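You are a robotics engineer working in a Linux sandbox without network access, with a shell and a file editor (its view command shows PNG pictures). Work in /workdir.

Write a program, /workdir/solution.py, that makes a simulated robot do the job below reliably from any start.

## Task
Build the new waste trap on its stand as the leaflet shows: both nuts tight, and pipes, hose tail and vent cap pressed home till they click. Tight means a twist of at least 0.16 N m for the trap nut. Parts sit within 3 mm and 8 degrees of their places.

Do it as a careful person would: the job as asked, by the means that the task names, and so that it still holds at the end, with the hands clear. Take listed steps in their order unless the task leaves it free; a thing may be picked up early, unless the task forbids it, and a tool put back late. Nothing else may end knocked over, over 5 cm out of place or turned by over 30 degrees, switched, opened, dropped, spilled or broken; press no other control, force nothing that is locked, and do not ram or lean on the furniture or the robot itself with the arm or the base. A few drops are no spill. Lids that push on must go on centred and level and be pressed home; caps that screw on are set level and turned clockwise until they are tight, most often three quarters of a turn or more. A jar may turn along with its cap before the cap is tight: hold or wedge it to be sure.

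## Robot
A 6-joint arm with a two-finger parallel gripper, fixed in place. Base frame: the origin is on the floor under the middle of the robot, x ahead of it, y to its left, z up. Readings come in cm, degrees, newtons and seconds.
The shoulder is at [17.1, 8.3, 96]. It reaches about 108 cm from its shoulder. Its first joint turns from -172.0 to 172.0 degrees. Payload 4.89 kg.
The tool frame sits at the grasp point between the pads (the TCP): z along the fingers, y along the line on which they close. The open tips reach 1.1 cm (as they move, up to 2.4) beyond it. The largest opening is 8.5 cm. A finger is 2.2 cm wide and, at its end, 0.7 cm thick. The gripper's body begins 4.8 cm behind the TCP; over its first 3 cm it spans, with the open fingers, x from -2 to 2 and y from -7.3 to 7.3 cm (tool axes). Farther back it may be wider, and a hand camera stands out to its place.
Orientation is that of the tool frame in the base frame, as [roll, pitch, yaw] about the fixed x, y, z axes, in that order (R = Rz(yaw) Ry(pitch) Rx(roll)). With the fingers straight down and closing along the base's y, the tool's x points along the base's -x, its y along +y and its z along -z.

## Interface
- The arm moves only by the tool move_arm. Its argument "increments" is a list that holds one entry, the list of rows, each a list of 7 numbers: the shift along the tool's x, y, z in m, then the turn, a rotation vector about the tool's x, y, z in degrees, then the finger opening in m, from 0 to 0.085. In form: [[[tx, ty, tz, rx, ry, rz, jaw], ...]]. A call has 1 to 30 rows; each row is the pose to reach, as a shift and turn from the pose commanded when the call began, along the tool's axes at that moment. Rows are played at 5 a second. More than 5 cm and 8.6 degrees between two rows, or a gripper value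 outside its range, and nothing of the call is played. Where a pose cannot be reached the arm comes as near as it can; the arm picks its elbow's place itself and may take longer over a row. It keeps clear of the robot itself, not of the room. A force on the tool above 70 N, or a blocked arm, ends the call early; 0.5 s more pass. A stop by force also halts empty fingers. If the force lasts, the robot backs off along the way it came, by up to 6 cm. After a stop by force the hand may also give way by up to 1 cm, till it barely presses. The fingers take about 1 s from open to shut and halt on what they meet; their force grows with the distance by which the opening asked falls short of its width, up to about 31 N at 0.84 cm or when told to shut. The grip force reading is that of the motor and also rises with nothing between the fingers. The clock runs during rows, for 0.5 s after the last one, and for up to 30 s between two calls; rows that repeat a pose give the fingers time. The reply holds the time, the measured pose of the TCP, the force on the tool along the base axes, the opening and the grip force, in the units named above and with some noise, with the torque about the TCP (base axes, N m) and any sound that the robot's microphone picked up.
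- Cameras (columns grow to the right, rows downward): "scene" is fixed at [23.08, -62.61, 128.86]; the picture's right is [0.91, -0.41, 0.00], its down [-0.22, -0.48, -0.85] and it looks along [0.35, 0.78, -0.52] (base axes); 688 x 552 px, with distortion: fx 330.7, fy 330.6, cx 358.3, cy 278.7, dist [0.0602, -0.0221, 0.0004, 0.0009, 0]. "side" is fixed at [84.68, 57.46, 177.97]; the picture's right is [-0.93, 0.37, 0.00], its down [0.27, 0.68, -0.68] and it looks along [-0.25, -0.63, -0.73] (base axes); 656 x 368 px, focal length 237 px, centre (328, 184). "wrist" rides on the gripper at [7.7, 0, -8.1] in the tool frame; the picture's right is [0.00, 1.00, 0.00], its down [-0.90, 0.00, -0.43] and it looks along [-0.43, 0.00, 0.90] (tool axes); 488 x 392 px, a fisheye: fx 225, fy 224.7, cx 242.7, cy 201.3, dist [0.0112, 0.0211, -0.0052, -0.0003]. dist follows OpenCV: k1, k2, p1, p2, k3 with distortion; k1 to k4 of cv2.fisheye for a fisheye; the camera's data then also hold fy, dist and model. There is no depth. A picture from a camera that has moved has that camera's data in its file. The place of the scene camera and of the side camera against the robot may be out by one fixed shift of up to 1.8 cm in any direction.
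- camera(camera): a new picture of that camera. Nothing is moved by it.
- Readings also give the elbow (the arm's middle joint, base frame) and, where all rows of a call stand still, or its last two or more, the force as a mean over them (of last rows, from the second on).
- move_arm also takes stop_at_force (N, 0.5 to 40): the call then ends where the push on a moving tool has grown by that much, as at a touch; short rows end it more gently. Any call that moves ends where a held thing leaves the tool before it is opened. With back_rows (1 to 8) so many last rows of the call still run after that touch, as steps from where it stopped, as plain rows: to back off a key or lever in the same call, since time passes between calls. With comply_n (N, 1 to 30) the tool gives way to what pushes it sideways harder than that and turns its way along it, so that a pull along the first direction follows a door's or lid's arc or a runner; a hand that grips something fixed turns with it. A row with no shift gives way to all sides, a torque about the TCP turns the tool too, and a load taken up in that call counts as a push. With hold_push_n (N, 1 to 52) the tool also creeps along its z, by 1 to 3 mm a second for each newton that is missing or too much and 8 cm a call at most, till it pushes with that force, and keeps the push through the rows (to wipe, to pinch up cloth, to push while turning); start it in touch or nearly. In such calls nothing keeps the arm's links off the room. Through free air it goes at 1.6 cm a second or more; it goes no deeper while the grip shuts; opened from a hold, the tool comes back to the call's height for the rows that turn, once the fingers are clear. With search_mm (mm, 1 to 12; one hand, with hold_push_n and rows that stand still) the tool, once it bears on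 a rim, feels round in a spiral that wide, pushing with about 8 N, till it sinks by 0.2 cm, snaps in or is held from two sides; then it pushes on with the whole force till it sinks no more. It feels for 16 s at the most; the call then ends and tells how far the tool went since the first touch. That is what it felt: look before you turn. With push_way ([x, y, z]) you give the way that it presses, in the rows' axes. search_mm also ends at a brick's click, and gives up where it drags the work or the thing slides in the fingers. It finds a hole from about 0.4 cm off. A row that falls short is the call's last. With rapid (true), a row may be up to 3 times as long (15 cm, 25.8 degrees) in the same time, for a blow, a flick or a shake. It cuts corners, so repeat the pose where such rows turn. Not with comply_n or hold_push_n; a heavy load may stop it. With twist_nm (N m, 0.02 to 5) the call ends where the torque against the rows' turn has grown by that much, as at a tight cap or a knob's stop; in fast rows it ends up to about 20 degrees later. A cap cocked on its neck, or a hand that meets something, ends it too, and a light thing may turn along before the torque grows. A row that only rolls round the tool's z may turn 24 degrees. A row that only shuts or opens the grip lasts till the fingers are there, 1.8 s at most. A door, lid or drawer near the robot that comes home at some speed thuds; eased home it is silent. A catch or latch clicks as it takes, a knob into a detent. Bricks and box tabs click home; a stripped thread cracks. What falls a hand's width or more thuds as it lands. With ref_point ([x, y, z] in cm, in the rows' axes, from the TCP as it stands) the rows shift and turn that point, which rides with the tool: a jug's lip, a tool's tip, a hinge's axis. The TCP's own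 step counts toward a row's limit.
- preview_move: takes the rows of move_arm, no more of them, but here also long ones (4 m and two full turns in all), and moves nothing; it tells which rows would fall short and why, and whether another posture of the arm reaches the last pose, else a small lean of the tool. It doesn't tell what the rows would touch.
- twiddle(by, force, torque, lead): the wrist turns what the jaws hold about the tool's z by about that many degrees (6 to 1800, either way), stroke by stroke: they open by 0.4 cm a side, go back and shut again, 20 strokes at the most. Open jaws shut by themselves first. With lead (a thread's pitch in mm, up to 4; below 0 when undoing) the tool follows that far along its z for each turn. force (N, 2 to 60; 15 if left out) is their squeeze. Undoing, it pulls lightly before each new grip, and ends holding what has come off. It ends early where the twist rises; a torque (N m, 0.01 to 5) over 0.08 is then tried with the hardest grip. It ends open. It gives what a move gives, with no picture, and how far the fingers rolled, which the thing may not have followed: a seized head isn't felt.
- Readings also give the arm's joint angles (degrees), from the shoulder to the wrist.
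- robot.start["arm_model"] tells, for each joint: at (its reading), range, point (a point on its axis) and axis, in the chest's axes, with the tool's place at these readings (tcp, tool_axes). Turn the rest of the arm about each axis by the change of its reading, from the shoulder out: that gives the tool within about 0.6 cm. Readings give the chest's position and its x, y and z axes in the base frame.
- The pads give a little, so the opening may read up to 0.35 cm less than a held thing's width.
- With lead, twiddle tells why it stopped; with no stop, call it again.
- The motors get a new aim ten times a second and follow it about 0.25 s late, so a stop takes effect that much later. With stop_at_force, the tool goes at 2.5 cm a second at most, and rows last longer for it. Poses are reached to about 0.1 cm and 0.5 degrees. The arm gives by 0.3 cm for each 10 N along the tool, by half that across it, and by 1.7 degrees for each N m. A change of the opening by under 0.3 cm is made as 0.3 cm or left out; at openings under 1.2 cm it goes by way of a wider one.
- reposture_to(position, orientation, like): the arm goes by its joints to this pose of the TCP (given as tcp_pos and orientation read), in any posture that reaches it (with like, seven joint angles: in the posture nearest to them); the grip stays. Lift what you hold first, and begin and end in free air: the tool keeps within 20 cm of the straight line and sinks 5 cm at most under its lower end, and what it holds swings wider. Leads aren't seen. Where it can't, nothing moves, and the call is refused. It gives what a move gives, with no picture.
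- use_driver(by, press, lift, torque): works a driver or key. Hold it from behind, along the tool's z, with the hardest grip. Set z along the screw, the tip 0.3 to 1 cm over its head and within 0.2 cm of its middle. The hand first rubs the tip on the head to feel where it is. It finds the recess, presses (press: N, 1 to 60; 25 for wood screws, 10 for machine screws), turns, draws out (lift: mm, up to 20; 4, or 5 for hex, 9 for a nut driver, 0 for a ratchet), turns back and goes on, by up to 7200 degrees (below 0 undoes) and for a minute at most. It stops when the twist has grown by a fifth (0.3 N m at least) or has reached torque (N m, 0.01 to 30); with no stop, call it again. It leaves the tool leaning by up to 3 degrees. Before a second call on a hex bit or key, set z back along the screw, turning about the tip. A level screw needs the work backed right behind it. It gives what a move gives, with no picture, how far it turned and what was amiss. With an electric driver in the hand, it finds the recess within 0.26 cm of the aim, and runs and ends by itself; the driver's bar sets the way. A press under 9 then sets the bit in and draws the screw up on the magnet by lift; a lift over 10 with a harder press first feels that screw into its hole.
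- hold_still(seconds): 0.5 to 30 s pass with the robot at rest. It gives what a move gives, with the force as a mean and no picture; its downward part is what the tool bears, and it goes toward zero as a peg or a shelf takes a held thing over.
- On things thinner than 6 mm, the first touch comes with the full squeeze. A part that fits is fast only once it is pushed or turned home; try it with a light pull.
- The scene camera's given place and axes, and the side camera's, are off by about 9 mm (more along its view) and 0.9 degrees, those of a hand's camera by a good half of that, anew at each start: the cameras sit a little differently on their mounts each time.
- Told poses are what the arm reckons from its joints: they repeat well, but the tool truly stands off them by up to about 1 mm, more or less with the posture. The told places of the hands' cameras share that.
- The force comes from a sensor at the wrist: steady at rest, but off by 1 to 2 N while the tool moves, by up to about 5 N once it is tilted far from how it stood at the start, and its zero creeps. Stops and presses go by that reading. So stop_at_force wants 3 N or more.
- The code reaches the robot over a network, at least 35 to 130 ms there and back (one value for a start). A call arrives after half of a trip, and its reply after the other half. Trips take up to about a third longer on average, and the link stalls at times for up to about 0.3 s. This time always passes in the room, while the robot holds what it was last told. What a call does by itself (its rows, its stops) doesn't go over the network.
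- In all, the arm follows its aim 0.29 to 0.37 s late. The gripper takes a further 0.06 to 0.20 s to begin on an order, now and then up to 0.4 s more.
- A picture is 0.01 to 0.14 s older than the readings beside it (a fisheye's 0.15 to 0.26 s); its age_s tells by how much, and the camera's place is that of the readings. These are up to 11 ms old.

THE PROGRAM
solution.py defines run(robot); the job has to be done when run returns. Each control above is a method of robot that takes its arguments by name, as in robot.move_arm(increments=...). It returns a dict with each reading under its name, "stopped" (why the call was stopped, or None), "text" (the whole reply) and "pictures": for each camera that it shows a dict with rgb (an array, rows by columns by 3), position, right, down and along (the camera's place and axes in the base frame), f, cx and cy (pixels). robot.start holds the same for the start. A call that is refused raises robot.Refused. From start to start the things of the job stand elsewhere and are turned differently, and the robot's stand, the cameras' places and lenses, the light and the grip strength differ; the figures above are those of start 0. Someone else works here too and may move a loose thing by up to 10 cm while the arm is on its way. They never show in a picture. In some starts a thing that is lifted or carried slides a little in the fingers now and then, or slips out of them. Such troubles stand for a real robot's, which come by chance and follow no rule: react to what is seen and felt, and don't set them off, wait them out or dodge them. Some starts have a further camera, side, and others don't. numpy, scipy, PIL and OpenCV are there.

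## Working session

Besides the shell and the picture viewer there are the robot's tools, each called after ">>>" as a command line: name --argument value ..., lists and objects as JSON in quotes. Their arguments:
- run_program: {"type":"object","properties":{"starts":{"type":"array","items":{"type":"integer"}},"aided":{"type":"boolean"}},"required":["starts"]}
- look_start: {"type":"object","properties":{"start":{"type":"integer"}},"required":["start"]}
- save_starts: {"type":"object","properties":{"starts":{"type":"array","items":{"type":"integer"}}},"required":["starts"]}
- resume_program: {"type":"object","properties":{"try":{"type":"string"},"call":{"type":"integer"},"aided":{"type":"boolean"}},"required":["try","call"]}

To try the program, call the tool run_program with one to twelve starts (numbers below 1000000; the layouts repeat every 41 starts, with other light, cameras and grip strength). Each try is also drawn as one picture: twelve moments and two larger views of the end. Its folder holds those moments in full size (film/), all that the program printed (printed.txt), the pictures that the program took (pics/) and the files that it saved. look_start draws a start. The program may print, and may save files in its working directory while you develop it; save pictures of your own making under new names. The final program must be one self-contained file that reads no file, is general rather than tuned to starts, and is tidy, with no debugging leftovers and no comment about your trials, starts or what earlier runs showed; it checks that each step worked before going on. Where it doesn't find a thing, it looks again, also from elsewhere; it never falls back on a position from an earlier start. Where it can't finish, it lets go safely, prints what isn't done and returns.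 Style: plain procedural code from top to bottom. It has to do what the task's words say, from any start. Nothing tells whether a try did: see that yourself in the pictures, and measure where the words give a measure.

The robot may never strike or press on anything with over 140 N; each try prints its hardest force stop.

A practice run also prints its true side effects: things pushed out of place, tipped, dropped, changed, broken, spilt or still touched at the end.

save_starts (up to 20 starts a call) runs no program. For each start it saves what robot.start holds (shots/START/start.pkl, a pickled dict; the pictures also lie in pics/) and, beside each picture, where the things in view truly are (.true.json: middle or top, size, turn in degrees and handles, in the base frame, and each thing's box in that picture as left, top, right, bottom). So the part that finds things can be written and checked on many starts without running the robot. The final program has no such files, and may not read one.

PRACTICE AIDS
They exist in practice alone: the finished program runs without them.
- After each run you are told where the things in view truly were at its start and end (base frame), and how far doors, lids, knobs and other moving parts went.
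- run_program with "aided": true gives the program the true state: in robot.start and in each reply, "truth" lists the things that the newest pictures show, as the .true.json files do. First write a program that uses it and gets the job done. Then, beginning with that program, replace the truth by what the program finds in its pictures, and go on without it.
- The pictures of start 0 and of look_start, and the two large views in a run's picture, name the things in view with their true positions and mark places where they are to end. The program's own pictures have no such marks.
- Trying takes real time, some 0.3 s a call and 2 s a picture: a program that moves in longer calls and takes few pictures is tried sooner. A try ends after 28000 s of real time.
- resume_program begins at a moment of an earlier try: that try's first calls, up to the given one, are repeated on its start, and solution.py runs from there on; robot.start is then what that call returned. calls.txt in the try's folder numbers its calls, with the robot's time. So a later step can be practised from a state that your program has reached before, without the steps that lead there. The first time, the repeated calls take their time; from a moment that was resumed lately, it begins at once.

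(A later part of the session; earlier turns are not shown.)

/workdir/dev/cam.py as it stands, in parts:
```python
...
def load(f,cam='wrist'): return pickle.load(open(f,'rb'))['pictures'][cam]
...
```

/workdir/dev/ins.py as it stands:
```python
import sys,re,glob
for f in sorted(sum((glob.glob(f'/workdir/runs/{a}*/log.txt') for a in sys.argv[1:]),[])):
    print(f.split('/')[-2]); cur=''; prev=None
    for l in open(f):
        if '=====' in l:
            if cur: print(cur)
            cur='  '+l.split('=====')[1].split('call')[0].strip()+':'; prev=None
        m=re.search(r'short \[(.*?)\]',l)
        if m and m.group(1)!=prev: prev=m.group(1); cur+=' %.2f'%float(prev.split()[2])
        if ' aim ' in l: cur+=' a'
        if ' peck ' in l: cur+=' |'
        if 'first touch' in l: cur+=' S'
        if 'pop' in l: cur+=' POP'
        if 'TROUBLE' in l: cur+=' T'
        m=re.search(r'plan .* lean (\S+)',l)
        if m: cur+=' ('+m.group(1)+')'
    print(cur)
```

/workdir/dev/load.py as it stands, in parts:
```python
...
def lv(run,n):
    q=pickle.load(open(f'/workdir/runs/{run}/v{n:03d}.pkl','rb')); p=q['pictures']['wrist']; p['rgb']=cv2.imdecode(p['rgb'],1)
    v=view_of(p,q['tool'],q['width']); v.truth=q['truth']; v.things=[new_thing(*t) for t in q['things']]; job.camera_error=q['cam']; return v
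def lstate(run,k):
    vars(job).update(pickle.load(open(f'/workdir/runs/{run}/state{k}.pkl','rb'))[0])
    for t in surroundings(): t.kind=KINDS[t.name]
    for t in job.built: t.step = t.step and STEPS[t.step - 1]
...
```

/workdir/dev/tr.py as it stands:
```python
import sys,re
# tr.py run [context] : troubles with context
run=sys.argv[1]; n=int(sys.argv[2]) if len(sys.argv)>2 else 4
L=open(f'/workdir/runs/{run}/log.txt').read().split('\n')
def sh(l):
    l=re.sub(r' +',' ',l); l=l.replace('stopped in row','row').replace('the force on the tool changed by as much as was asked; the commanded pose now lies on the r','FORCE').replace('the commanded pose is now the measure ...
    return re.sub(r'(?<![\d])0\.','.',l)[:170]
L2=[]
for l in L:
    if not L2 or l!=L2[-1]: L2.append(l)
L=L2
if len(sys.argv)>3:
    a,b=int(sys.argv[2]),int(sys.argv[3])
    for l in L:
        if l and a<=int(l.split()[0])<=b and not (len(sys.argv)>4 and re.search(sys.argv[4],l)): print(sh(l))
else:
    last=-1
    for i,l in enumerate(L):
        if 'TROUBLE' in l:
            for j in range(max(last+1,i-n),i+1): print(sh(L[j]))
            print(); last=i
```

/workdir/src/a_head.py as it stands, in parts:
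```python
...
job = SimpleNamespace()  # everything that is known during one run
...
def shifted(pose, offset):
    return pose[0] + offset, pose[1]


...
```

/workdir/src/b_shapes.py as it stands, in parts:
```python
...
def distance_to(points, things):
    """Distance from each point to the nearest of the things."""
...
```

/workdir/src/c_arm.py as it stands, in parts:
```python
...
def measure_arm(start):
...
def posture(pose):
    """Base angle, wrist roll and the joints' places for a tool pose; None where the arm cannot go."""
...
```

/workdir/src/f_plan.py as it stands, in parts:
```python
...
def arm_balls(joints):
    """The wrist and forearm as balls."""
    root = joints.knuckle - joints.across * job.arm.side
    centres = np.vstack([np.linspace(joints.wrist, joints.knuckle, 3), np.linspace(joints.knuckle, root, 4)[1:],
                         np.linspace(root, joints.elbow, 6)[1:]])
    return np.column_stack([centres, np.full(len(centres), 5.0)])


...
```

```bash
cd /workdir; python3 dev/ins.py 019_start40 019_start12 019_start8 019_start28 019_start5 019_start13| cut -c1-420
```

```text
019_start12
  inlet seal: (0/0) a a | 0.09
  outlet seal: (0/0) a a | 0.05
  inlet nut: (0/0) a a | -0.02
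  outlet nut: (0/0) a a | 0.36 0.33 | 0.37 0.34 | 0.04
  inlet pipe: (7/60) (24/60) a a | 2.94 2.08 2.08 | 2.04 1.04 0.06
  outlet tee: (0/0) a a | 2.96 2.20 0.71 0.01
  check valve: (15/45) (43/45) T
  check valve: (8/75) a a | 1.64 1.62 | 1.59 1.57 | 1.67 1.65 | 1.65 1.64 | 1.67 1.66 | 1.65 1.64 | 1.65 1.62 a | 1.72 1.71 | 1.69 1.65 | 1.76 1.75 | 1.73 1.72 | 1.77 1.75 | 1.74 1.72 | 1.74 1.72 a 1.68 1.67 S POP
  vent float: (0/0) a a | 0.01
  hose tail: (45/45) a a | -0.02
  vent cap: (0/0) T
  vent cap: (0/0) a a | 2.48 2.44 | 2.49 2.45 | 2.51 2.47 | 2.53 2.48 | 2.49 2.46 | 2.48 2.45 | 2.49 2.45 a | 2.48 2.44 | 2.49 2.45 | 2.47 2.42 | 2.48 2.45 | 2.49 2.46 | 2.48 2.45 | 2.47 2.44 a 2.49 2.46 S T
  vent cap: (0/0) a a | 2.30 2.27 | 2.33 2.30 | 2.32 2.29 | 2.29 2.26 | 2.29 2.26 | 2.31 2.28 | 2.31 2.28 a | 2.29 2.24 | 2.31 2.26 | 2.29 2.25 | 2.29 2.25 | 2.31 2.23 | 2.31 2.24 | 2.29 2.24 a 2.32 2.27 S T
  vent cap: (0/0) a a | 2.48 2.44 | 2.51 2.48 | 2.49 2.46 | 2.48 2.44 | 2.48 2.45 | 2.48 2.45 | 2.49 2.46 a | 2.53 2.50 | 2.53 2.50 | 2.54 2.51 | 2.52 2.48 | 2.53 2.49 | 2.54 2.51 | 2.52 2.49 a 2.51 2.47 S T
  vent cap: (0/0) a a | 2.49 2.45 | 2.51 2.46 | 2.51 2.46 | 2.48 2.44 | 2.49 2.44 | 2.47 2.44 | 2.48 2.44 a | 2.50 2.45 | 2.50 2.46 | 2.51 2.46 | 2.53 2.48 | 2.49 2.45 | 2.51 2.46 | 2.51 2.46 a 2.52 2.47 S T
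  vent cap: (1/0) a a | 2.42 2.35 | 2.42 2.35 | 2.42 2.37 | 2.42 2.38 | 2.40 2.36 | 2.42 2.38 | 2.41 2.37 a | 2.33 2.28 | 2.37 2.30 | 2.36 2.30 | 2.36 2.32 | 2.36 2.27 | 2.36 2.31 | 2.34 2.31 a 2.31 2.24 S T
  vent cap: (0/0) a a | 2.50 2.47 | 2.47 2.44 | 2.48 2.44 | 2.49 2.46 | 2.48 2.44 | 2.47 2.44 | 2.47 2.44 a | 2.49 2.45 | 2.47 2.44 | 2.49 2.45 | 2.47 2.43 | 2.49 2.45 | 2.48 2.44 | 2.49 2.46 a 2.46 2.42 S T
  vent cap: (0/0) T
  vent cap: (0/0) T
  vent cap: (1/30) (45/45) (46/45) a a | 1.14 0.21 -0.01
  gasket: (0/0) a a | -0.16
  bowl: (0/0) a a | 1.77 0.53 -0.24
  strainer: (23/0) a a | 0.20 0.19
019_start13
  inlet seal: (0/0) a a | 0.42 0.16
  outlet seal: (0/0) a a | 0.10
  inlet nut: (0/0) a a | 0.25 0.22
  outlet nut: (0/0) a a | 0.00
  inlet pipe: (15/45) (16/90) a a | 3.09 2.66 2.29 2.48 | 2.96 2.60 2.47 2.66 | 2.22 2.30 | 2.46 2.00 1.48 1.37 | 0.16 0.12
  outlet tee: (44/45) a a | 3.43 2.55 1.74 0.91 0.19 0.04 POP
  check valve: (25/60) a a | 0.09
  vent float: (15/15) a a | 0.01
  hose tail: (2/90) a a | POP 0.04 T
  hose tail: (0/0) a a | 0.89 -0.03
  vent cap: (0/0) a a | -0.14
  gasket: (0/0) a a | -0.19
  bowl: (15/15) a a | 1.85 1.82 | 1.88 1.83 | 1.92 1.88 | 1.92 1.82 | 1.89 1.86 | 1.86 1.82 | 1.79 0.63 0.12
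  strainer: (0/0) a a | -0.06
019_start28
  inlet seal: (0/0) a a | 0.05
  outlet seal: (0/0) a a | 0.08
  inlet nut: (0/0) a a | 0.02
  outlet nut: (0/0) a a | 0.05
  inlet pipe: (40/45) a a | 3.35 3.02 3.00 | 3.00 2.66 2.15 2.15 | 2.17 2.15 | 2.16 2.17 | 2.13 2.13 | 2.15 2.14 | 2.15 2.15 | 2.05 2.05 | 2.15 2.12 a | 2.03 1.18 0.00
  outlet tee: (45/45) a a | 3.35 2.98 2.19 0.99 0.01
  check valve: (0/0) a a | -0.04
  vent float: (0/0) a a | 0.99 0.14
  hose tail: (20/45) (13/75) a a | 1.17 1.16 | 1.17 1.16 | 1.18 1.16 | 1.15 1.14 | 1.18 1.17 | 1.16 1.16 | 1.17 1.15 | 1.17 1.16 a | 1.20 1.19 | 1.17 1.17 | 1.18 POP 0.17 -0.06
  vent cap: (15/15) a a | -0.08
  gasket: (3/0) a a | -0.26
  bowl: (30/30) T POP
  bowl: (30/30) a a | 1.75 0.60 -0.17
  strainer: (0/0) T
  strainer: (1/0) a a | -0.05
019_start40
  inlet seal: (0/0) a a | 0.10
  outlet seal: (0/0) a a | 0.16 0.16
  inlet nut: (0/0) a a | -0.09
  outlet nut: (0/0) a a | 0.31 0.29 | 0.01
  inlet pipe: (41/45) a a | 0.26 0.01
  outlet tee: (45/45) a a | 3.12 3.08 | 3.11 2.30 1.32 0.34 0.14
  check valve: (0/0) a a | -0.07
  vent float: (4/90) a a | 1.48 1.47 | 1.34 0.89 0.40 0.33
  hose tail: (45/45) a a | 0.08
  vent cap: (0/0) a a | 0.00
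  gasket: (0/0) a a | -0.01
  bowl: (48/45) POP (19/45) a a | 0.15 0.11
  strainer: (0/0) a a | 1.37 0.34 -0.06
019_start5
  inlet seal: (0/0) a a | 0.12
  outlet seal: (0/0) a a | 0.39 0.08
  inlet nut: (0/0) a a | 0.43 0.41 | 0.40 0.38 | 0.42 0.40 | 0.43 0.41 | 0.41 0.38 | 0.41 0.39 | 0.42 0.41 a | 0.43 0.39 | 0.14
  outlet nut: (0/0) a a | 0.36 0.04
  inlet pipe: (40/45) a a | 0.07
  outlet tee: (52/45) a a | 3.54 3.53 | 3.55 3.54 | 3.50 3.49 | 3.55 3.54 | 3.50 3.49 | 3.56 3.56 | 3.52 3.50 a | 3.49 3.49 | 3.52 3.51 | 3.49 3.48 | 3.51 3.50 | 3.45 3.43 | 3.53 3.52 | 3.52 3.50 a 3.40 3.40 S T
  outlet tee: (45/45) a a | 0.02
  check valve: (18/75) a a | 1.45 0.56 0.12
  vent float: (0/0) a a | 1.26 1.26 | 1.25 1.25 | 1.15 1.07 | 1.26 1.25 | 1.27 1.26 | 1.25 1.24 | 1.26 1.25 a | 1.26 1.25 | 1.28 1.27 | -0.13
  hose tail: (45/45) a a | 0.90 POP -0.10
  vent cap: (0/0) a a | -0.22
  gasket: (0/0) a a | -0.24
  bowl: (0/0) a a | 1.79 1.40 0.16 -0.24
  strainer: (0/0) a a | -0.09
019_start8
  inlet seal: (0/0) a a | 0.18 0.17
  outlet seal: (0/0) a a | 0.42 0.22 0.22 | 0.40 0.20 0.20 | 0.19 | 0.47 0.45 | 0.20 0.20 | 0.42 0.40 | 0.46 0.38 a | 0.39 0.18 | 0.34 0.16 0.16
  inlet nut: (1/0) a a | 0.38 0.33 | 0.33 0.03
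  outlet nut: (0/0) a a | 0.30 -0.19
  inlet pipe: (40/45) a a | 3.68 3.63 | 3.64 3.61 | 3.67 3.65 | 3.65 3.63 | 3.69 3.68 | 3.67 3.66 | 3.63 3.61 a | 3.61 3.60 | 3.62 3.60 | 3.62 3.61 | 3.63 3.60 | 3.60 3.58 | 3.63 3.60 | 3.57 3.54 a 3.62 3.60 S
  outlet tee: (45/45) a a | 3.09 2.05 0.95 0.12 POP T
  outlet tee: T
  outlet tee: (45/45) a a | 2.98 2.24 1.00 0.03
  check valve: (30/30) T T
  check valve: (12/75) a a | 1.45 1.02 0.58 0.17 0.14
  vent float: (5/75) a a | 0.08
  hose tail: (0/90) a a | 3.56 3.02 2.58 2.75 | 3.66 3.05 2.65 2.80 | 3.69 3.03 2.78 2.94 | 3.58 2.85 2.54 2.70 | 3.63 3.12 2.63 2.70 | 3.61 2.90 2.68 2.78 | 3.61 3.12 2.61 2.59 a | 2.95 4.14 | 3.90 3.36 2.97 3.17 | 3.88 3.43 2.91 2.95 | 3.93 3.16 3.06 | 4.12 3.42 3.04 3.19 | 4.01 3.42 2.94 3.13 | 3.96 3.40 2.92 3.05 | 3.99 3.46 3.08 3.23 | 4.11 3.54 3.06 3.09 a 3.05 3.19 T
  hose tail: (29/60) a a | -0.05
  vent cap: (0/0) a a | -0.00
  gasket: (0/0) a a | 0.01
  bowl: (0/0) a a | 1.94 0.81 0.29 -0.03
  strainer: (0/0) a a | 0.08
```

```bash
cd /workdir; grep -n "=====" runs/019_start40/log.txt; python3 dev/tr.py 019_start40 6 | head -80
```

```text
15:   54 v15 ===== inlet seal call 31 real 116
35:  112 v24 ===== outlet seal call 58 real 191
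56:  158 v33 ===== inlet nut call 86 real 276
86:  276 v44 ===== outlet nut call 144 real 534
120:  401 v55 ===== inlet pipe call 206 real 786
154:  519 v71 ===== outlet tee call 264 real 964
197:  649 v89 ===== check valve call 333 real 1170
217:  696 v98 ===== vent float call 360 real 1235
244:  756 v107 ===== hose tail call 394 real 1324
267:  818 v116 ===== vent cap call 428 real 1411
290:  876 v125 ===== gasket call 462 real 1494
310:  924 v134 ===== bowl call 491 real 1556
364: 1120 v167 ===== strainer call 593 real 1831
```

```bash
cd /workdir; python3 dev/tr.py 019_start40 924 1200
```

```text
 924 v134 built .77 719.00 [83.02 15.91 85.96] -.01
 924 v134 inspect gasket [82.96 20.48 92.2 ] tilt .6 sh .94 n 174 m 47 ERR [-.04 -.12 -.1 ] tilt 0 yaw -91.0
 924 v134 off [-.08 -.02 -.01] .56
 924 v134 ===== bowl call 491 real 1556
 934 v136 review bowl [97.13 49.95 76.24] tilt 59.4 sh .78 n 250 m 73 ERR [ .03 -.05 -.26] tilt 59 yaw -20.0
 934 v136 plan None
 941 v138 review bowl [97.14 49.94 76.25] tilt 59.4 sh .77 n 245 m 71 ERR [ .04 -.06 -.25] tilt 59 yaw -20.0
 941 v138 plan aside None
 948 v140 review bowl [97.14 49.96 76.23] tilt 59.3 sh .76 n 247 m 71 ERR [ .04 -.04 -.27] tilt 59 yaw -20.0
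 948 v140 plan None
 956 v142 review bowl [97.12 49.95 76.24] tilt 59.4 sh .72 n 244 m 67 ERR [ .02 -.05 -.26] tilt 59 yaw -20.0
 956 v142 plan aside None
 963 v144 review bowl [97.14 49.95 76.25] tilt 59.4 sh .75 n 249 m 68 ERR [ .04 -.05 -.25] tilt 59 yaw -20.0
 963 v144 plan None
 970 v146 review bowl [97.15 49.94 76.23] tilt 59.3 sh .75 n 247 m 71 ERR [ .05 -.06 -.27] tilt 59 yaw -20.0
 970 v146 plan aside None
 977 v148 review bowl [97.14 49.94 76.24] tilt 59.4 sh .77 n 247 m 70 ERR [ .04 -.06 -.26] tilt 59 yaw -20.0
 977 v148 plan None
 984 v150 review bowl [97.13 49.95 76.25] tilt 59.3 sh .76 n 245 m 69 ERR [ .03 -.05 -.25] tilt 59 yaw -20.0
 984 v150 plan aside 9.15 lean 48/45 (3.20 4.70) tcp [-2.11 -.3 .25] cam el 29
 991 v151 before grasp .82 188
 991 v151 final bowl [97.2 49.99 76.2 ] tilt 60.1 sh .72 n 388 m 54 ERR [ .1 -.01 -.3 ] tilt 59 yaw -20.0
 995 v151 > None heard: pop [94.43 49.15 77. ] [.7 .7 .5]
 997 v151 grip bowl 3.20 3.20
 999 v152 held [ .03 -. .05] [ .18 -1.21 -.65] sh .76 n 99 ERR [ .06 . -.32] tilt 59 yaw -21.0
 999 v152 aside 4.08 [74.14 -.7 76.37] 60.00
 1017 v152 > row 8: FORCEo [73.45 -.12 78.15] [ 1.2 -.4 2.1]
 1032 v154 review bowl [75.8 -1.78 77.43] tilt 59.4 sh .75 n 229 m 70 ERR [-.1 -.08 -.17] tilt 59 yaw -100.0
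 1032 v154 plan 1.15 lean 19/45 (8.00 8.50) tcp [-.4 .02 4.9 ] cam el 89
 1037 v155 before grasp .90 116
 1037 v155 final bowl [75.8 -1.8 77.43] tilt 59.2 sh .80 n 345 m 85 ERR [-.1 -.1 -.17] tilt 59 yaw -100.0
 1043 v155 grip bowl 8.00 7.96
 1045 v156 held [ .03 .02 -.02] [-.1 -1.66 -.09] sh .89 n 86 ERR [-.08 -.12 -.09] tilt 59 yaw -100.0
 1051 v157 held [-.05 -. -.07] [.51 .17 .52] sh .90 n 85 ERR [ .03 -.08 -.08] tilt 2 yaw -78.0
 1051 v157 built .63 216.00 [83.02 15.91 85.96] -.01
 1051 v157 aim [-.01 .04 -. ] [ .01 -.06 6.18]
 1053 v158 held [-.04 .02 .02] [-.87 .25 -.91] sh .86 n 86 ERR [-.08 -.06 -.1 ] tilt 2 yaw -78.0
 1053 v158 built .70 224.00 [83.02 15.91 85.96] -.01
 1053 v158 aim [-. . -.] [-.06 -. 2.96]
 1053 v158 peck [-.09 -.01 . ]
 1060 v158 > row 24: FORCE [82.68 20.82 95.49] [.9 .3 1.8]
 1060 v158 short [-.1 .03 .15] [.9 .3 1.8]
 1062 v158 short [-.13 .01 .11] [.3 . 6.8]
 1062 v159 held [.06 .02 .05] [-.3 3.41 -.44] sh .87 n 84 ERR [ .06 -.17 -.13] tilt 1 yaw -78.0
 1073 v161 built .66 627.00 [82.99 15.91 85.96] .27
 1073 v161 inspect bowl [83. 20.53 92.79] tilt .3 sh .90 n 219 m 94 ERR [ . -.07 -.21] tilt 0 yaw -78.0
 1073 v161 off [.01 .04 .04] .31
 1094 v164 built .70 1176.00 [83.04 15.95 85.96] .11
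 1094 v164 inspect inlet pipe [83.12 22.92 87.58] tilt .2 sh .69 n 110 m 9 ERR [-.48 .02 -.12] tilt 0 yaw -103.0
 1094 v164 off [ .08 .02 -.08] .21
 1107 v167 built .73 1112.00 [82.98 15.91 85.96] .31
 1107 v167 inspect outlet tee [82.98 9.7 88.59] tilt .9 sh .86 n 209 m 40 ERR [-.02 -.1 -.01] tilt 0 yaw -91.0
 1107 v167 off [-.02 -.05 -.1 ] .93
 1114 v167 > row 10: FORCE [83. 20.5 97.2] [ . -.2 1.2]
 1114 v167 touch [-.02 -.02 -.36]
 1117 v167 > None heard: snap [82.96 20.53 97.08] [-3.3 -.1 16.9]
 1118 v167 > row 4: the held thing left the tool;  [83.06 20.56 99.14] [-.3 -.4 -.6]
 1120 v167 ===== strainer call 593 real 1831
 1130 v169 review strainer [65.6 49.98 76.79] tilt .0 sh .71 n 115 m 72 ERR [ . -.12 -.21] tilt 0 yaw 54.0
 1130 v169 plan .47 lean 0/0 (1.58 3.08) tcp [. . 5.25] cam el 46
 1134 v170 before grasp .86 58
 1134 v170 final strainer [65.61 49.99 76.79] tilt .0 sh .76 n 173 m 76 ERR [ .01 -.11 -.21] tilt 0 yaw 54.0
 1140 v170 grip strainer 1.58 1.61
 1142 v171 held [-.01 -.05 -.01] [-.04 -.91 . ] sh .88 n 45 ERR [ .03 -.06 -.23] tilt 0 yaw 54.0
 1146 v172 held [-.03 -.02 -.01] [-.33 .06 -.01] sh .85 n 46 ERR [ .05 -.05 -.23] tilt 1 yaw 54.0
 1146 v172 built .75 380.00 [82.98 15.91 85.96] .31
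 1146 v172 aim [-.02 -.02 -. ] [-.07 -.06 6.25]
 1149 v173 held [.02 .03 .02] [.76 .31 . ] sh .89 n 45 ERR [-.02 -.07 -.23] tilt 1 yaw 55.0
 1149 v173 built .69 395.00 [82.98 15.91 85.96] .31
 1149 v173 aim [-.04 -.02 -. ] [-.05 -.01 2.95]
 1149 v173 peck [. . .]
 1154 v173 > row 15: FORCE [82.98 20.5 99.59] [ .6 -.1 -.5]
 1154 v173 short [-.01 -.01 1.37] [ .6 -.1 -.5]
 1155 v173 short [.04 .07 .34] [ 1.1 -.2 .1]
 1157 v173 short [-.06 .02 -.06] [-1.1 .1 5.2]
 1157 v174 held [-.02 .01 -.05] [-.15 -.32 -. ] sh .85 n 17 ERR [ .04 -.06 -.19] tilt 0 yaw 54.0
 1169 v176 built .69 788.00 [82.96 15.9 85.96] .49
 1169 v176 inspect strainer [82.92 20.5 94.72] tilt .5 sh .79 n 74 m 40 ERR [ .02 -.1 -.18] tilt 0 yaw 53.0
 1169 v176 off [-.07 -.01 -. ] .53
```

```bash
cd /workdir; cat > /tmp/a.py <<'E'
exec(open('/workdir/dev/load.py').read())
import pickle
st=pickle.load(open('/workdir/shots/40/start.pkl','rb')); measure_arm(st); print(job.arm)
print({k:(v if k!='pictures' else 0) for k,v in st['arm_model'].items()})
lstate('019_start40',491)
v=lv('019_start40',152)
tool=shifted(v.tool,-Z*4); print(tool[0], tool[1][:,2])
j=posture(tool); print(j)
B=arm_balls(j); 
for t in job.built:
    print(t.name,(distance_to(B[:,:3],[t])-B[:,3]))
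print(B)
E
python3 /tmp/a.py; grep -n "" runs/019_start40/calls.txt | sed -n 535,545p | cut -c1-200; ls runs/019_start40/film runs/019_start40/*.png
```

```text
namespace(base=array([ 5.99,  0.  , 96.01]), side=np.float64(13.397001000000001), upper=np.float64(42.500722537451715), fore=np.float64(39.19506303634862), knuckle=np.float64(10.005970000000001), hand=np.float64(24.20553200000001))
{'at': [27.0, 5.47, 0.0, 99.3, 104.74, 90.0, 27.03], 'range': [[-170.0, 170.0], [-95.0, 112.0], [0.0, 0.0], [2.0, 164.0], [-66.0, 273.0], [-170.0, 170.0], [-175.0, 175.0]], 'point': [[6.0, 0.0, 0.0], [-0.26, 12.3, 0.0], [-0.26, 12.3, 0.0], [9.29, 2.46, 42.31], [43.06, 19.67, 32.32], [37.3, 30.98, 32.32], [46.21, 35.52, 22.31]], 'axis': [[0.0, 0.0, 1.0], [-0.4539, 0.891, 0.0], [0.0, 0.0, 0.0], [-0.4539, 0.891, 0.0], [0.4539, -0.891, 0.0], [-0.891, -0.4539, 0.0005], [-0.0004, -0.0002, -1.0]], 'slides': [False, False, False, False, False, False, False], 'tcp': [46.2, 35.52, 8.11], 'tool_axes': [[-1.0, 0.0005, 0.0004], [0.0005, 1.0, -0.0002], [-0.0004, -0.0002, -1.0]]}
[94.43 49.14 76.98] [ 0.66  0.33 -0.68]
namespace(base_angle=np.float64(20.268330051694534), roll=np.float64(-166.38184611270265), wrist=array([78.54, 41.07, 93.36]), knuckle=array([72.16, 38.72, 86.02]), elbow=array([ 44.87,  14.36, 105.43]), link=array([-0.64, -0.24, -0.73]), across=array([-0.35,  0.94,  0.  ]), spare=np.float64(5.547328958941023))
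stand [14.96 13.71 11.72  8.47  5.02  0.89  6.23 13.27 20.73 28.35 35.72]
seal [15.1  13.94 14.    9.63  5.33  1.19  6.39 13.38 20.83 28.44 36.14]
seal [23.76 22.6  22.28 17.82 13.35  8.89 10.94 15.7  21.84 28.65 35.81]
nut [14.33 13.21 13.34  8.97  4.67  0.53  5.62 12.59 20.03 27.65 35.34]
nut [23.01 21.89 21.62 17.16 12.69  8.23 10.19 14.92 21.05 27.85 35.01]
inlet pipe [ 9.2   9.28 10.47  6.53  3.09  0.93  5.51 11.55 18.58 25.98 33.55]
outlet tee [23.04 22.5  22.44 17.98 13.53  9.1  10.64 14.5  20.09 26.61 33.6 ]
check valve [ 9.58  9.78 11.17  7.29  3.95  1.9   7.54 14.37 21.66 29.2  36.84]
vent float [24.1  23.73 24.2  19.86 15.58 11.4  11.93 15.51 20.71 26.97 33.8 ]
hose tail [ 8.69  8.94 10.43  6.6   3.34  1.4   6.7  13.49 20.7  28.2  35.77]
vent cap [23.35 22.97 23.44 19.1  14.83 10.66 11.17 14.76 19.91 26.12 32.93]
gasket [13.47 13.37 14.49 10.37  6.5   3.21  5.56 11.41 18.33 25.68 33.22]
[[ 78.54  41.07  93.36   5.  ]
 [ 75.35  39.9   89.69   5.  ]
 [ 72.16  38.72  86.02   5.  ]
 [ 73.71  34.53  86.02   5.  ]
 [ 75.26  30.34  86.02   5.  ]
 [ 76.81  26.15  86.02   5.  ]
 [ 70.42  23.79  89.9    5.  ]
 [ 64.03  21.43  93.78   5.  ]
 [ 57.64  19.07  97.67   5.  ]
 [ 51.25  16.72 101.55   5.  ]
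 [ 44.87  14.36 105.43   5.  ]]
535:535 1002.3 s move_arm
536:536 1005.8 s move_arm
537:537 1008.3 s move_arm
538:538 1015.0 s move_arm
539:539 1017.2 s move_arm
540:540 1018.9 s move_arm
541:541 1020.6 s move_arm
542:542 1021.8 s move_arm
543:543 1024.1 s move_arm
544:544 1025.6 s move_arm
545:545 1027.5 s move_arm
runs/019_start40/film.png

runs/019_start40/film:
00_0s.png
01_38s.png
02_94s.png
03_134s.png
04_193s.png
05_278s.png
06_389s.png
07_535s.png
08_738s.png
09_864s.png
10_1008s.png
11_1174s.png
```

```bash
cd /workdir; python3 dev/tr.py 019_start28 8 | head -70; echo ------; grep -n "=====" runs/019_start8/log.txt;  python3 dev/tr.py 019_start8 7 | head -90
```

```text
 1219 v156 built .64 711.00 [88.09 11. 85.91] .55
 1219 v156 inspect gasket [87.99 15.61 92.1 ] tilt .7 sh .91 n 159 m 36 ERR [-.01 .01 -.2 ] tilt 0 yaw -74.0
 1219 v156 off [-.11 -.16 -.22] .70
 1219 v156 ===== bowl call 651 real 2156
 1229 v158 review bowl [96.23 43.51 77.24] tilt .0 sh .88 n 208 m 143 ERR [ .03 .01 -.16] tilt 0 yaw -43.0
 1229 v158 plan 1.27 lean 30/30 (8.00 8.50) tcp [-.19 -.21 4.99] cam el 76
 1236 v159 before grasp .77 103
 1236 v159 final bowl [96.23 43.51 77.24] tilt .0 sh .85 n 311 m 143 ERR [ .03 .01 -.16] tilt 0 yaw -43.0
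 1239 v159 TROUBLE the fingers met something on their way in

 1385 v183 off [-.03 -.18 -.18] .78
 1385 v183 ===== strainer call 743 real 2370
 1394 v185 review strainer [74.9 46.38 76.74] tilt .0 sh .90 n 114 m 85 ERR [ . -.02 -.26] tilt 0 yaw 6.0
 1394 v185 plan .64 lean 0/0 (1.58 3.08) tcp [. . 5.25] cam el 46
 1398 v186 before grasp .89 57
 1398 v186 final strainer [74.91 46.38 76.74] tilt .0 sh .89 n 171 m 87 ERR [ .01 -.02 -.26] tilt 0 yaw 6.0
 1404 v186 grip strainer 1.58 1.57
 1406 v186 > row 7: the held thing left the tool;  [74.91 46.4 84.19] [ 1.8 .5 -1.4]
 1407 v186 TROUBLE the strainer slipped out of the fingers

------
15:   53 v15 ===== inlet seal call 31 real 86
36:  106 v24 ===== outlet seal call 59 real 161
96:  206 v34 ===== inlet nut call 125 real 408
131:  328 v45 ===== outlet nut call 188 real 662
162:  443 v56 ===== inlet pipe call 247 real 897
262:  676 v77 ===== outlet tee call 380 real 1308
297:  818 v96 ===== outlet tee call 455 real 1503
309:  869 v108 ===== outlet tee call 482 real 1558
352: 1008 v128 ===== check valve call 552 real 1746
366: 1078 v138 ===== check valve call 588 real 1826
390: 1134 v147 ===== vent float call 620 real 1907
410: 1186 v156 ===== hose tail call 647 real 1972
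539: 1473 v170 ===== hose tail call 803 real 2469
562: 1541 v179 ===== vent cap call 839 real 2575
585: 1601 v188 ===== gasket call 873 real 2659
606: 1650 v197 ===== bowl call 902 real 2718
629: 1702 v206 ===== strainer call 932 real 2790
 764 v90 inspect outlet tee [73.17 -.13 88.57] tilt .2 sh .87 n 320 m 70 ERR [-.03 -.03 -.13] tilt 0 yaw -89.0
 764 v90 off [ .03 .04 -.01] .17
 764 v90 yaw error -.59
 772 v90 > row 11: FORCE [73.2 1.4 94.76] [-.3 -.2 1.3]
 772 v90 touch [ .04 -.01 -.46]
 776 v90 > None heard: snap [73.15 1.36 93.54] [-4.9 -.3 26.5]
 778 v90 > None heard: pop [73.18 1.44 98.25] [.1 . .2]
 779 v90 TROUBLE the outlet tee has not clicked

 797 v93 built .28 718.00 [73.15 5.9 85.89] .72
 818 v96 ===== outlet tee call 455 real 1503
 829 v99 built .80 521.00 [73.03 4.02 85.89] .57
 829 v99 inspect outlet tee [73.03 -2.08 88.25] tilt 9.8 sh .28 n 279 m -26 ERR [12.03 20.42 11.15] tilt 90 yaw 59.0
 829 v99 off [-.02 .03 -.59] 9.75
 829 v99 TROUBLE the outlet tee does not sit in its place

 1008 v128 ===== check valve call 552 real 1746
 1022 v130 review check valve [73.38 -7.56 76.24] tilt .3 sh .80 n 61 m 15 ERR [ .08 .04 -.16] tilt 0 yaw -93.0
 1022 v130 plan 1.15 lean 30/30 (1.20 2.70) tcp [ .16 -.57 4.27] cam el 16
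 1032 v131 before grasp .45 26
 1032 v131 final check valve [73.34 -7.56 76.24] tilt .3 sh .75 n 86 m 12 ERR [ .04 .04 -.16] tilt 0 yaw -93.0
 1038 v131 grip check valve 1.20 1.22
 1040 v132 held [-.03 .02 -.02] [-.18 -.19 .11] sh .98 n 16 ERR [-.02 .02 -.2 ] tilt 1 yaw -93.0
 1040 v132 TROUBLE there is no clear way

 1043 v132 aside .02 [ 65.56 -28.02 74.85] .00
 1046 v132 > row 4: the held thing left the tool;  [ 65.55 -28.65 83.07] [-.2 1.3 2.8]
 1047 v132 TROUBLE the check valve slipped out of the fingers

 1414 v164 built .36 306.00 [73.04 4.01 85.89] .65
 1414 v164 aim [.05 .14 . ] [-.04 .03 2.97]
 1417 v164 > row 6: the arm was blocked (forearm on something outside); the commanded pose is now the measured o [70.94 15.46 94.84] [2. . 1.3]
 1417 v164 short [-.18 -.05 3.05] [2. . 1.3]
 1418 v164 > row 5: the arm was blocked (forearm on something outside); the commanded pose is now the measured o [70.88 15.46 94.96] [1.9 .5 1. ]
 1418 v164 short [-.22 -.04 3.19] [1.9 .5 1. ]
 1419 v164 > row 3: the arm was blocked (forearm on something outside); the commanded pose is now the measured o [70.88 15.46 94.99] [2.3 .7 1.4]
 1419 v164 TROUBLE the hose tail does not go into its place
```

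View /workdir/runs/019_start40/film/10_1008s.png

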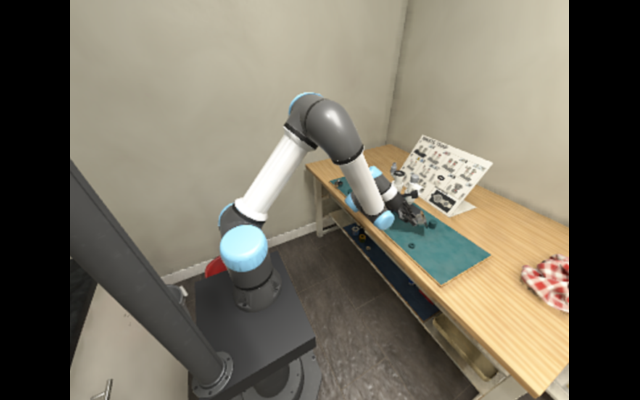

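```bash
cd /workdir; grep -h -o "blocked ([a-z ]*)" runs/01[89]*/log.txt | sort | uniq -c; for s in 2 3 5 6 7 8 9 10 12 13 28 40; do grep -H "blocked\|pop" runs/019_start$s/log.txt | sed 's/; the commanded.*measured o//; s/runs.019_//; s/.log.txt//' | cut -c1-150 | awk '{k=$1 $3; if (c[k]++<1) print}'; done; python3 dev/tr.py 019_start8 1196 1230;  python3 dev/tr.py 019_start8 776 800
```

```text
     28 blocked (forearm on something outside)
start5: 1049 v124     > None heard: pop [72.09 17.55 93.17] [2.7 3.8 4.1]
start6:  759 v97     > stopped in row 4: the held thing left the toolne heard: pop [67.99  6.18 95.32] [ 0.2  0.7 -0.5]
start8:  778 v90     > None heard: pop [73.18  1.44 98.25] [0.1 0.  0.2]
start8: 1221 v162     > stopped in row 8: the arm was blocked (forearm on something outside) [70.89 15.55 95.31] [1.4 0.4 1. ]
start8: 1306 v163     > stopped in row 7: the arm was blocked (forearm on something outside) [70.98 15.49 94.73] [ 2.  -0.4  1.1]
start8: 1417 v164     > stopped in row 6: the arm was blocked (forearm on something outside) [70.94 15.46 94.84] [2.  0.  1.3]
start9:  753 v102     > None heard: pop [78.25  7.73 94.41] [-0.3  0.2 -0.6]
start9: 1254 v162     > stopped in row 3: it sank and bears again, or is held from two sides the tool went since the first touch: [0.25, 0.06, -1.05] 
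start12:  963 v116     > stopped in row 3: it sank and bears again, or is held from two sides the tool went since the first touch: [0.24, 0.33, -0.94]
start13:  504 v69     > stopped in row 14: the arm was blocked (forearm on something outside); the commanded pose is now the measured  [86.67 14.91 94
start13:  726 v92     > stopped in row 4: the held thing left the toolne heard: pop [88.1   6.39 96.39] [-0.2 -2.3 -0.8]
start13:  896 v125     > stopped in row 25: the force on the tool changed by as much as was asked; the commanded pose now lies on the r heard: pop [86
start28:  978 v122     > None heard: pop [86.71 22.48 92.78] [-0.9  0.6 -0.4]
start28: 1241 v159     > None heard: pop [94.41 41.42 84.24] [ 1.7  0.1 -0.8]
start40:  995 v151     > None heard: pop [94.43 49.15 77.  ] [0.7 0.7 0.5]
 1196 v158 review hose tail [65.41 -7.79 76.39] tilt 90.3 sh .78 n 129 m 33 ERR [ .01 .01 -.21] tilt 90 yaw -88.0
 1196 v158 plan 2.45 lean 0/90 (2.86 4.36) tcp [-1.61 -.31 2.15] cam el -44
 1200 v159 before grasp .90 66
 1200 v159 final hose tail [65.53 -7.79 76.48] tilt 87.1 sh .64 n 205 m 22 ERR [ .13 .01 -.12] tilt 90 yaw -88.0
 1206 v159 grip hose tail 2.86 2.89
 1208 v160 held [-.26 .12 .59] [-.65 .57 2.93] sh .86 n 45 ERR [ .4 .03 -.62] tilt 90 yaw -88.0
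 1215 v161 held [ .05 -. -.01] [-.01 -.1 -1.43] sh .74 n 43 ERR [ .55 -.09 .21] tilt 4 yaw -145.0
 1215 v161 built .40 274.00 [73.04 4.01 85.89] .65
 1215 v161 aim [.06 .06 . ] [-.01 -.04 6.09]
 1217 v162 held [ .03 .02 -.03] [-.14 4.76 -2.07] sh .69 n 38 ERR [ .61 -.14 .24] tilt 3 yaw -144.0
 1217 v162 built .50 412.00 [73.04 4.01 85.89] .65
 1217 v162 aim [. .07 . ] [-.17 .04 3.03]
 1217 v162 peck [. . .]
 1221 v162 > row 8: the arm was blocked (forearm on something outside); the commanded pose is now the measured o [70.89 15.55 95.31] [1.4 .4 1. ]
 1221 v162 short [-.11 .1 3.56] [1.4 .4 1. ]
 1223 v162 short [-.09 .14 3.02] [1.9 . 1.2]
 1225 v162 short [-.12 .13 2.58] [1.4 .1 1.7]
 1226 v162 short [-.24 .09 2.75] [1.5 .6 1.7]
 1229 v162 peck [.1 . . ]
 776 v90 > None heard: snap [73.15 1.36 93.54] [-4.9 -.3 26.5]
 778 v90 > None heard: pop [73.18 1.44 98.25] [.1 . .2]
 779 v90 TROUBLE the outlet tee has not clicked
 797 v93 built .28 718.00 [73.15 5.9 85.89] .72
```

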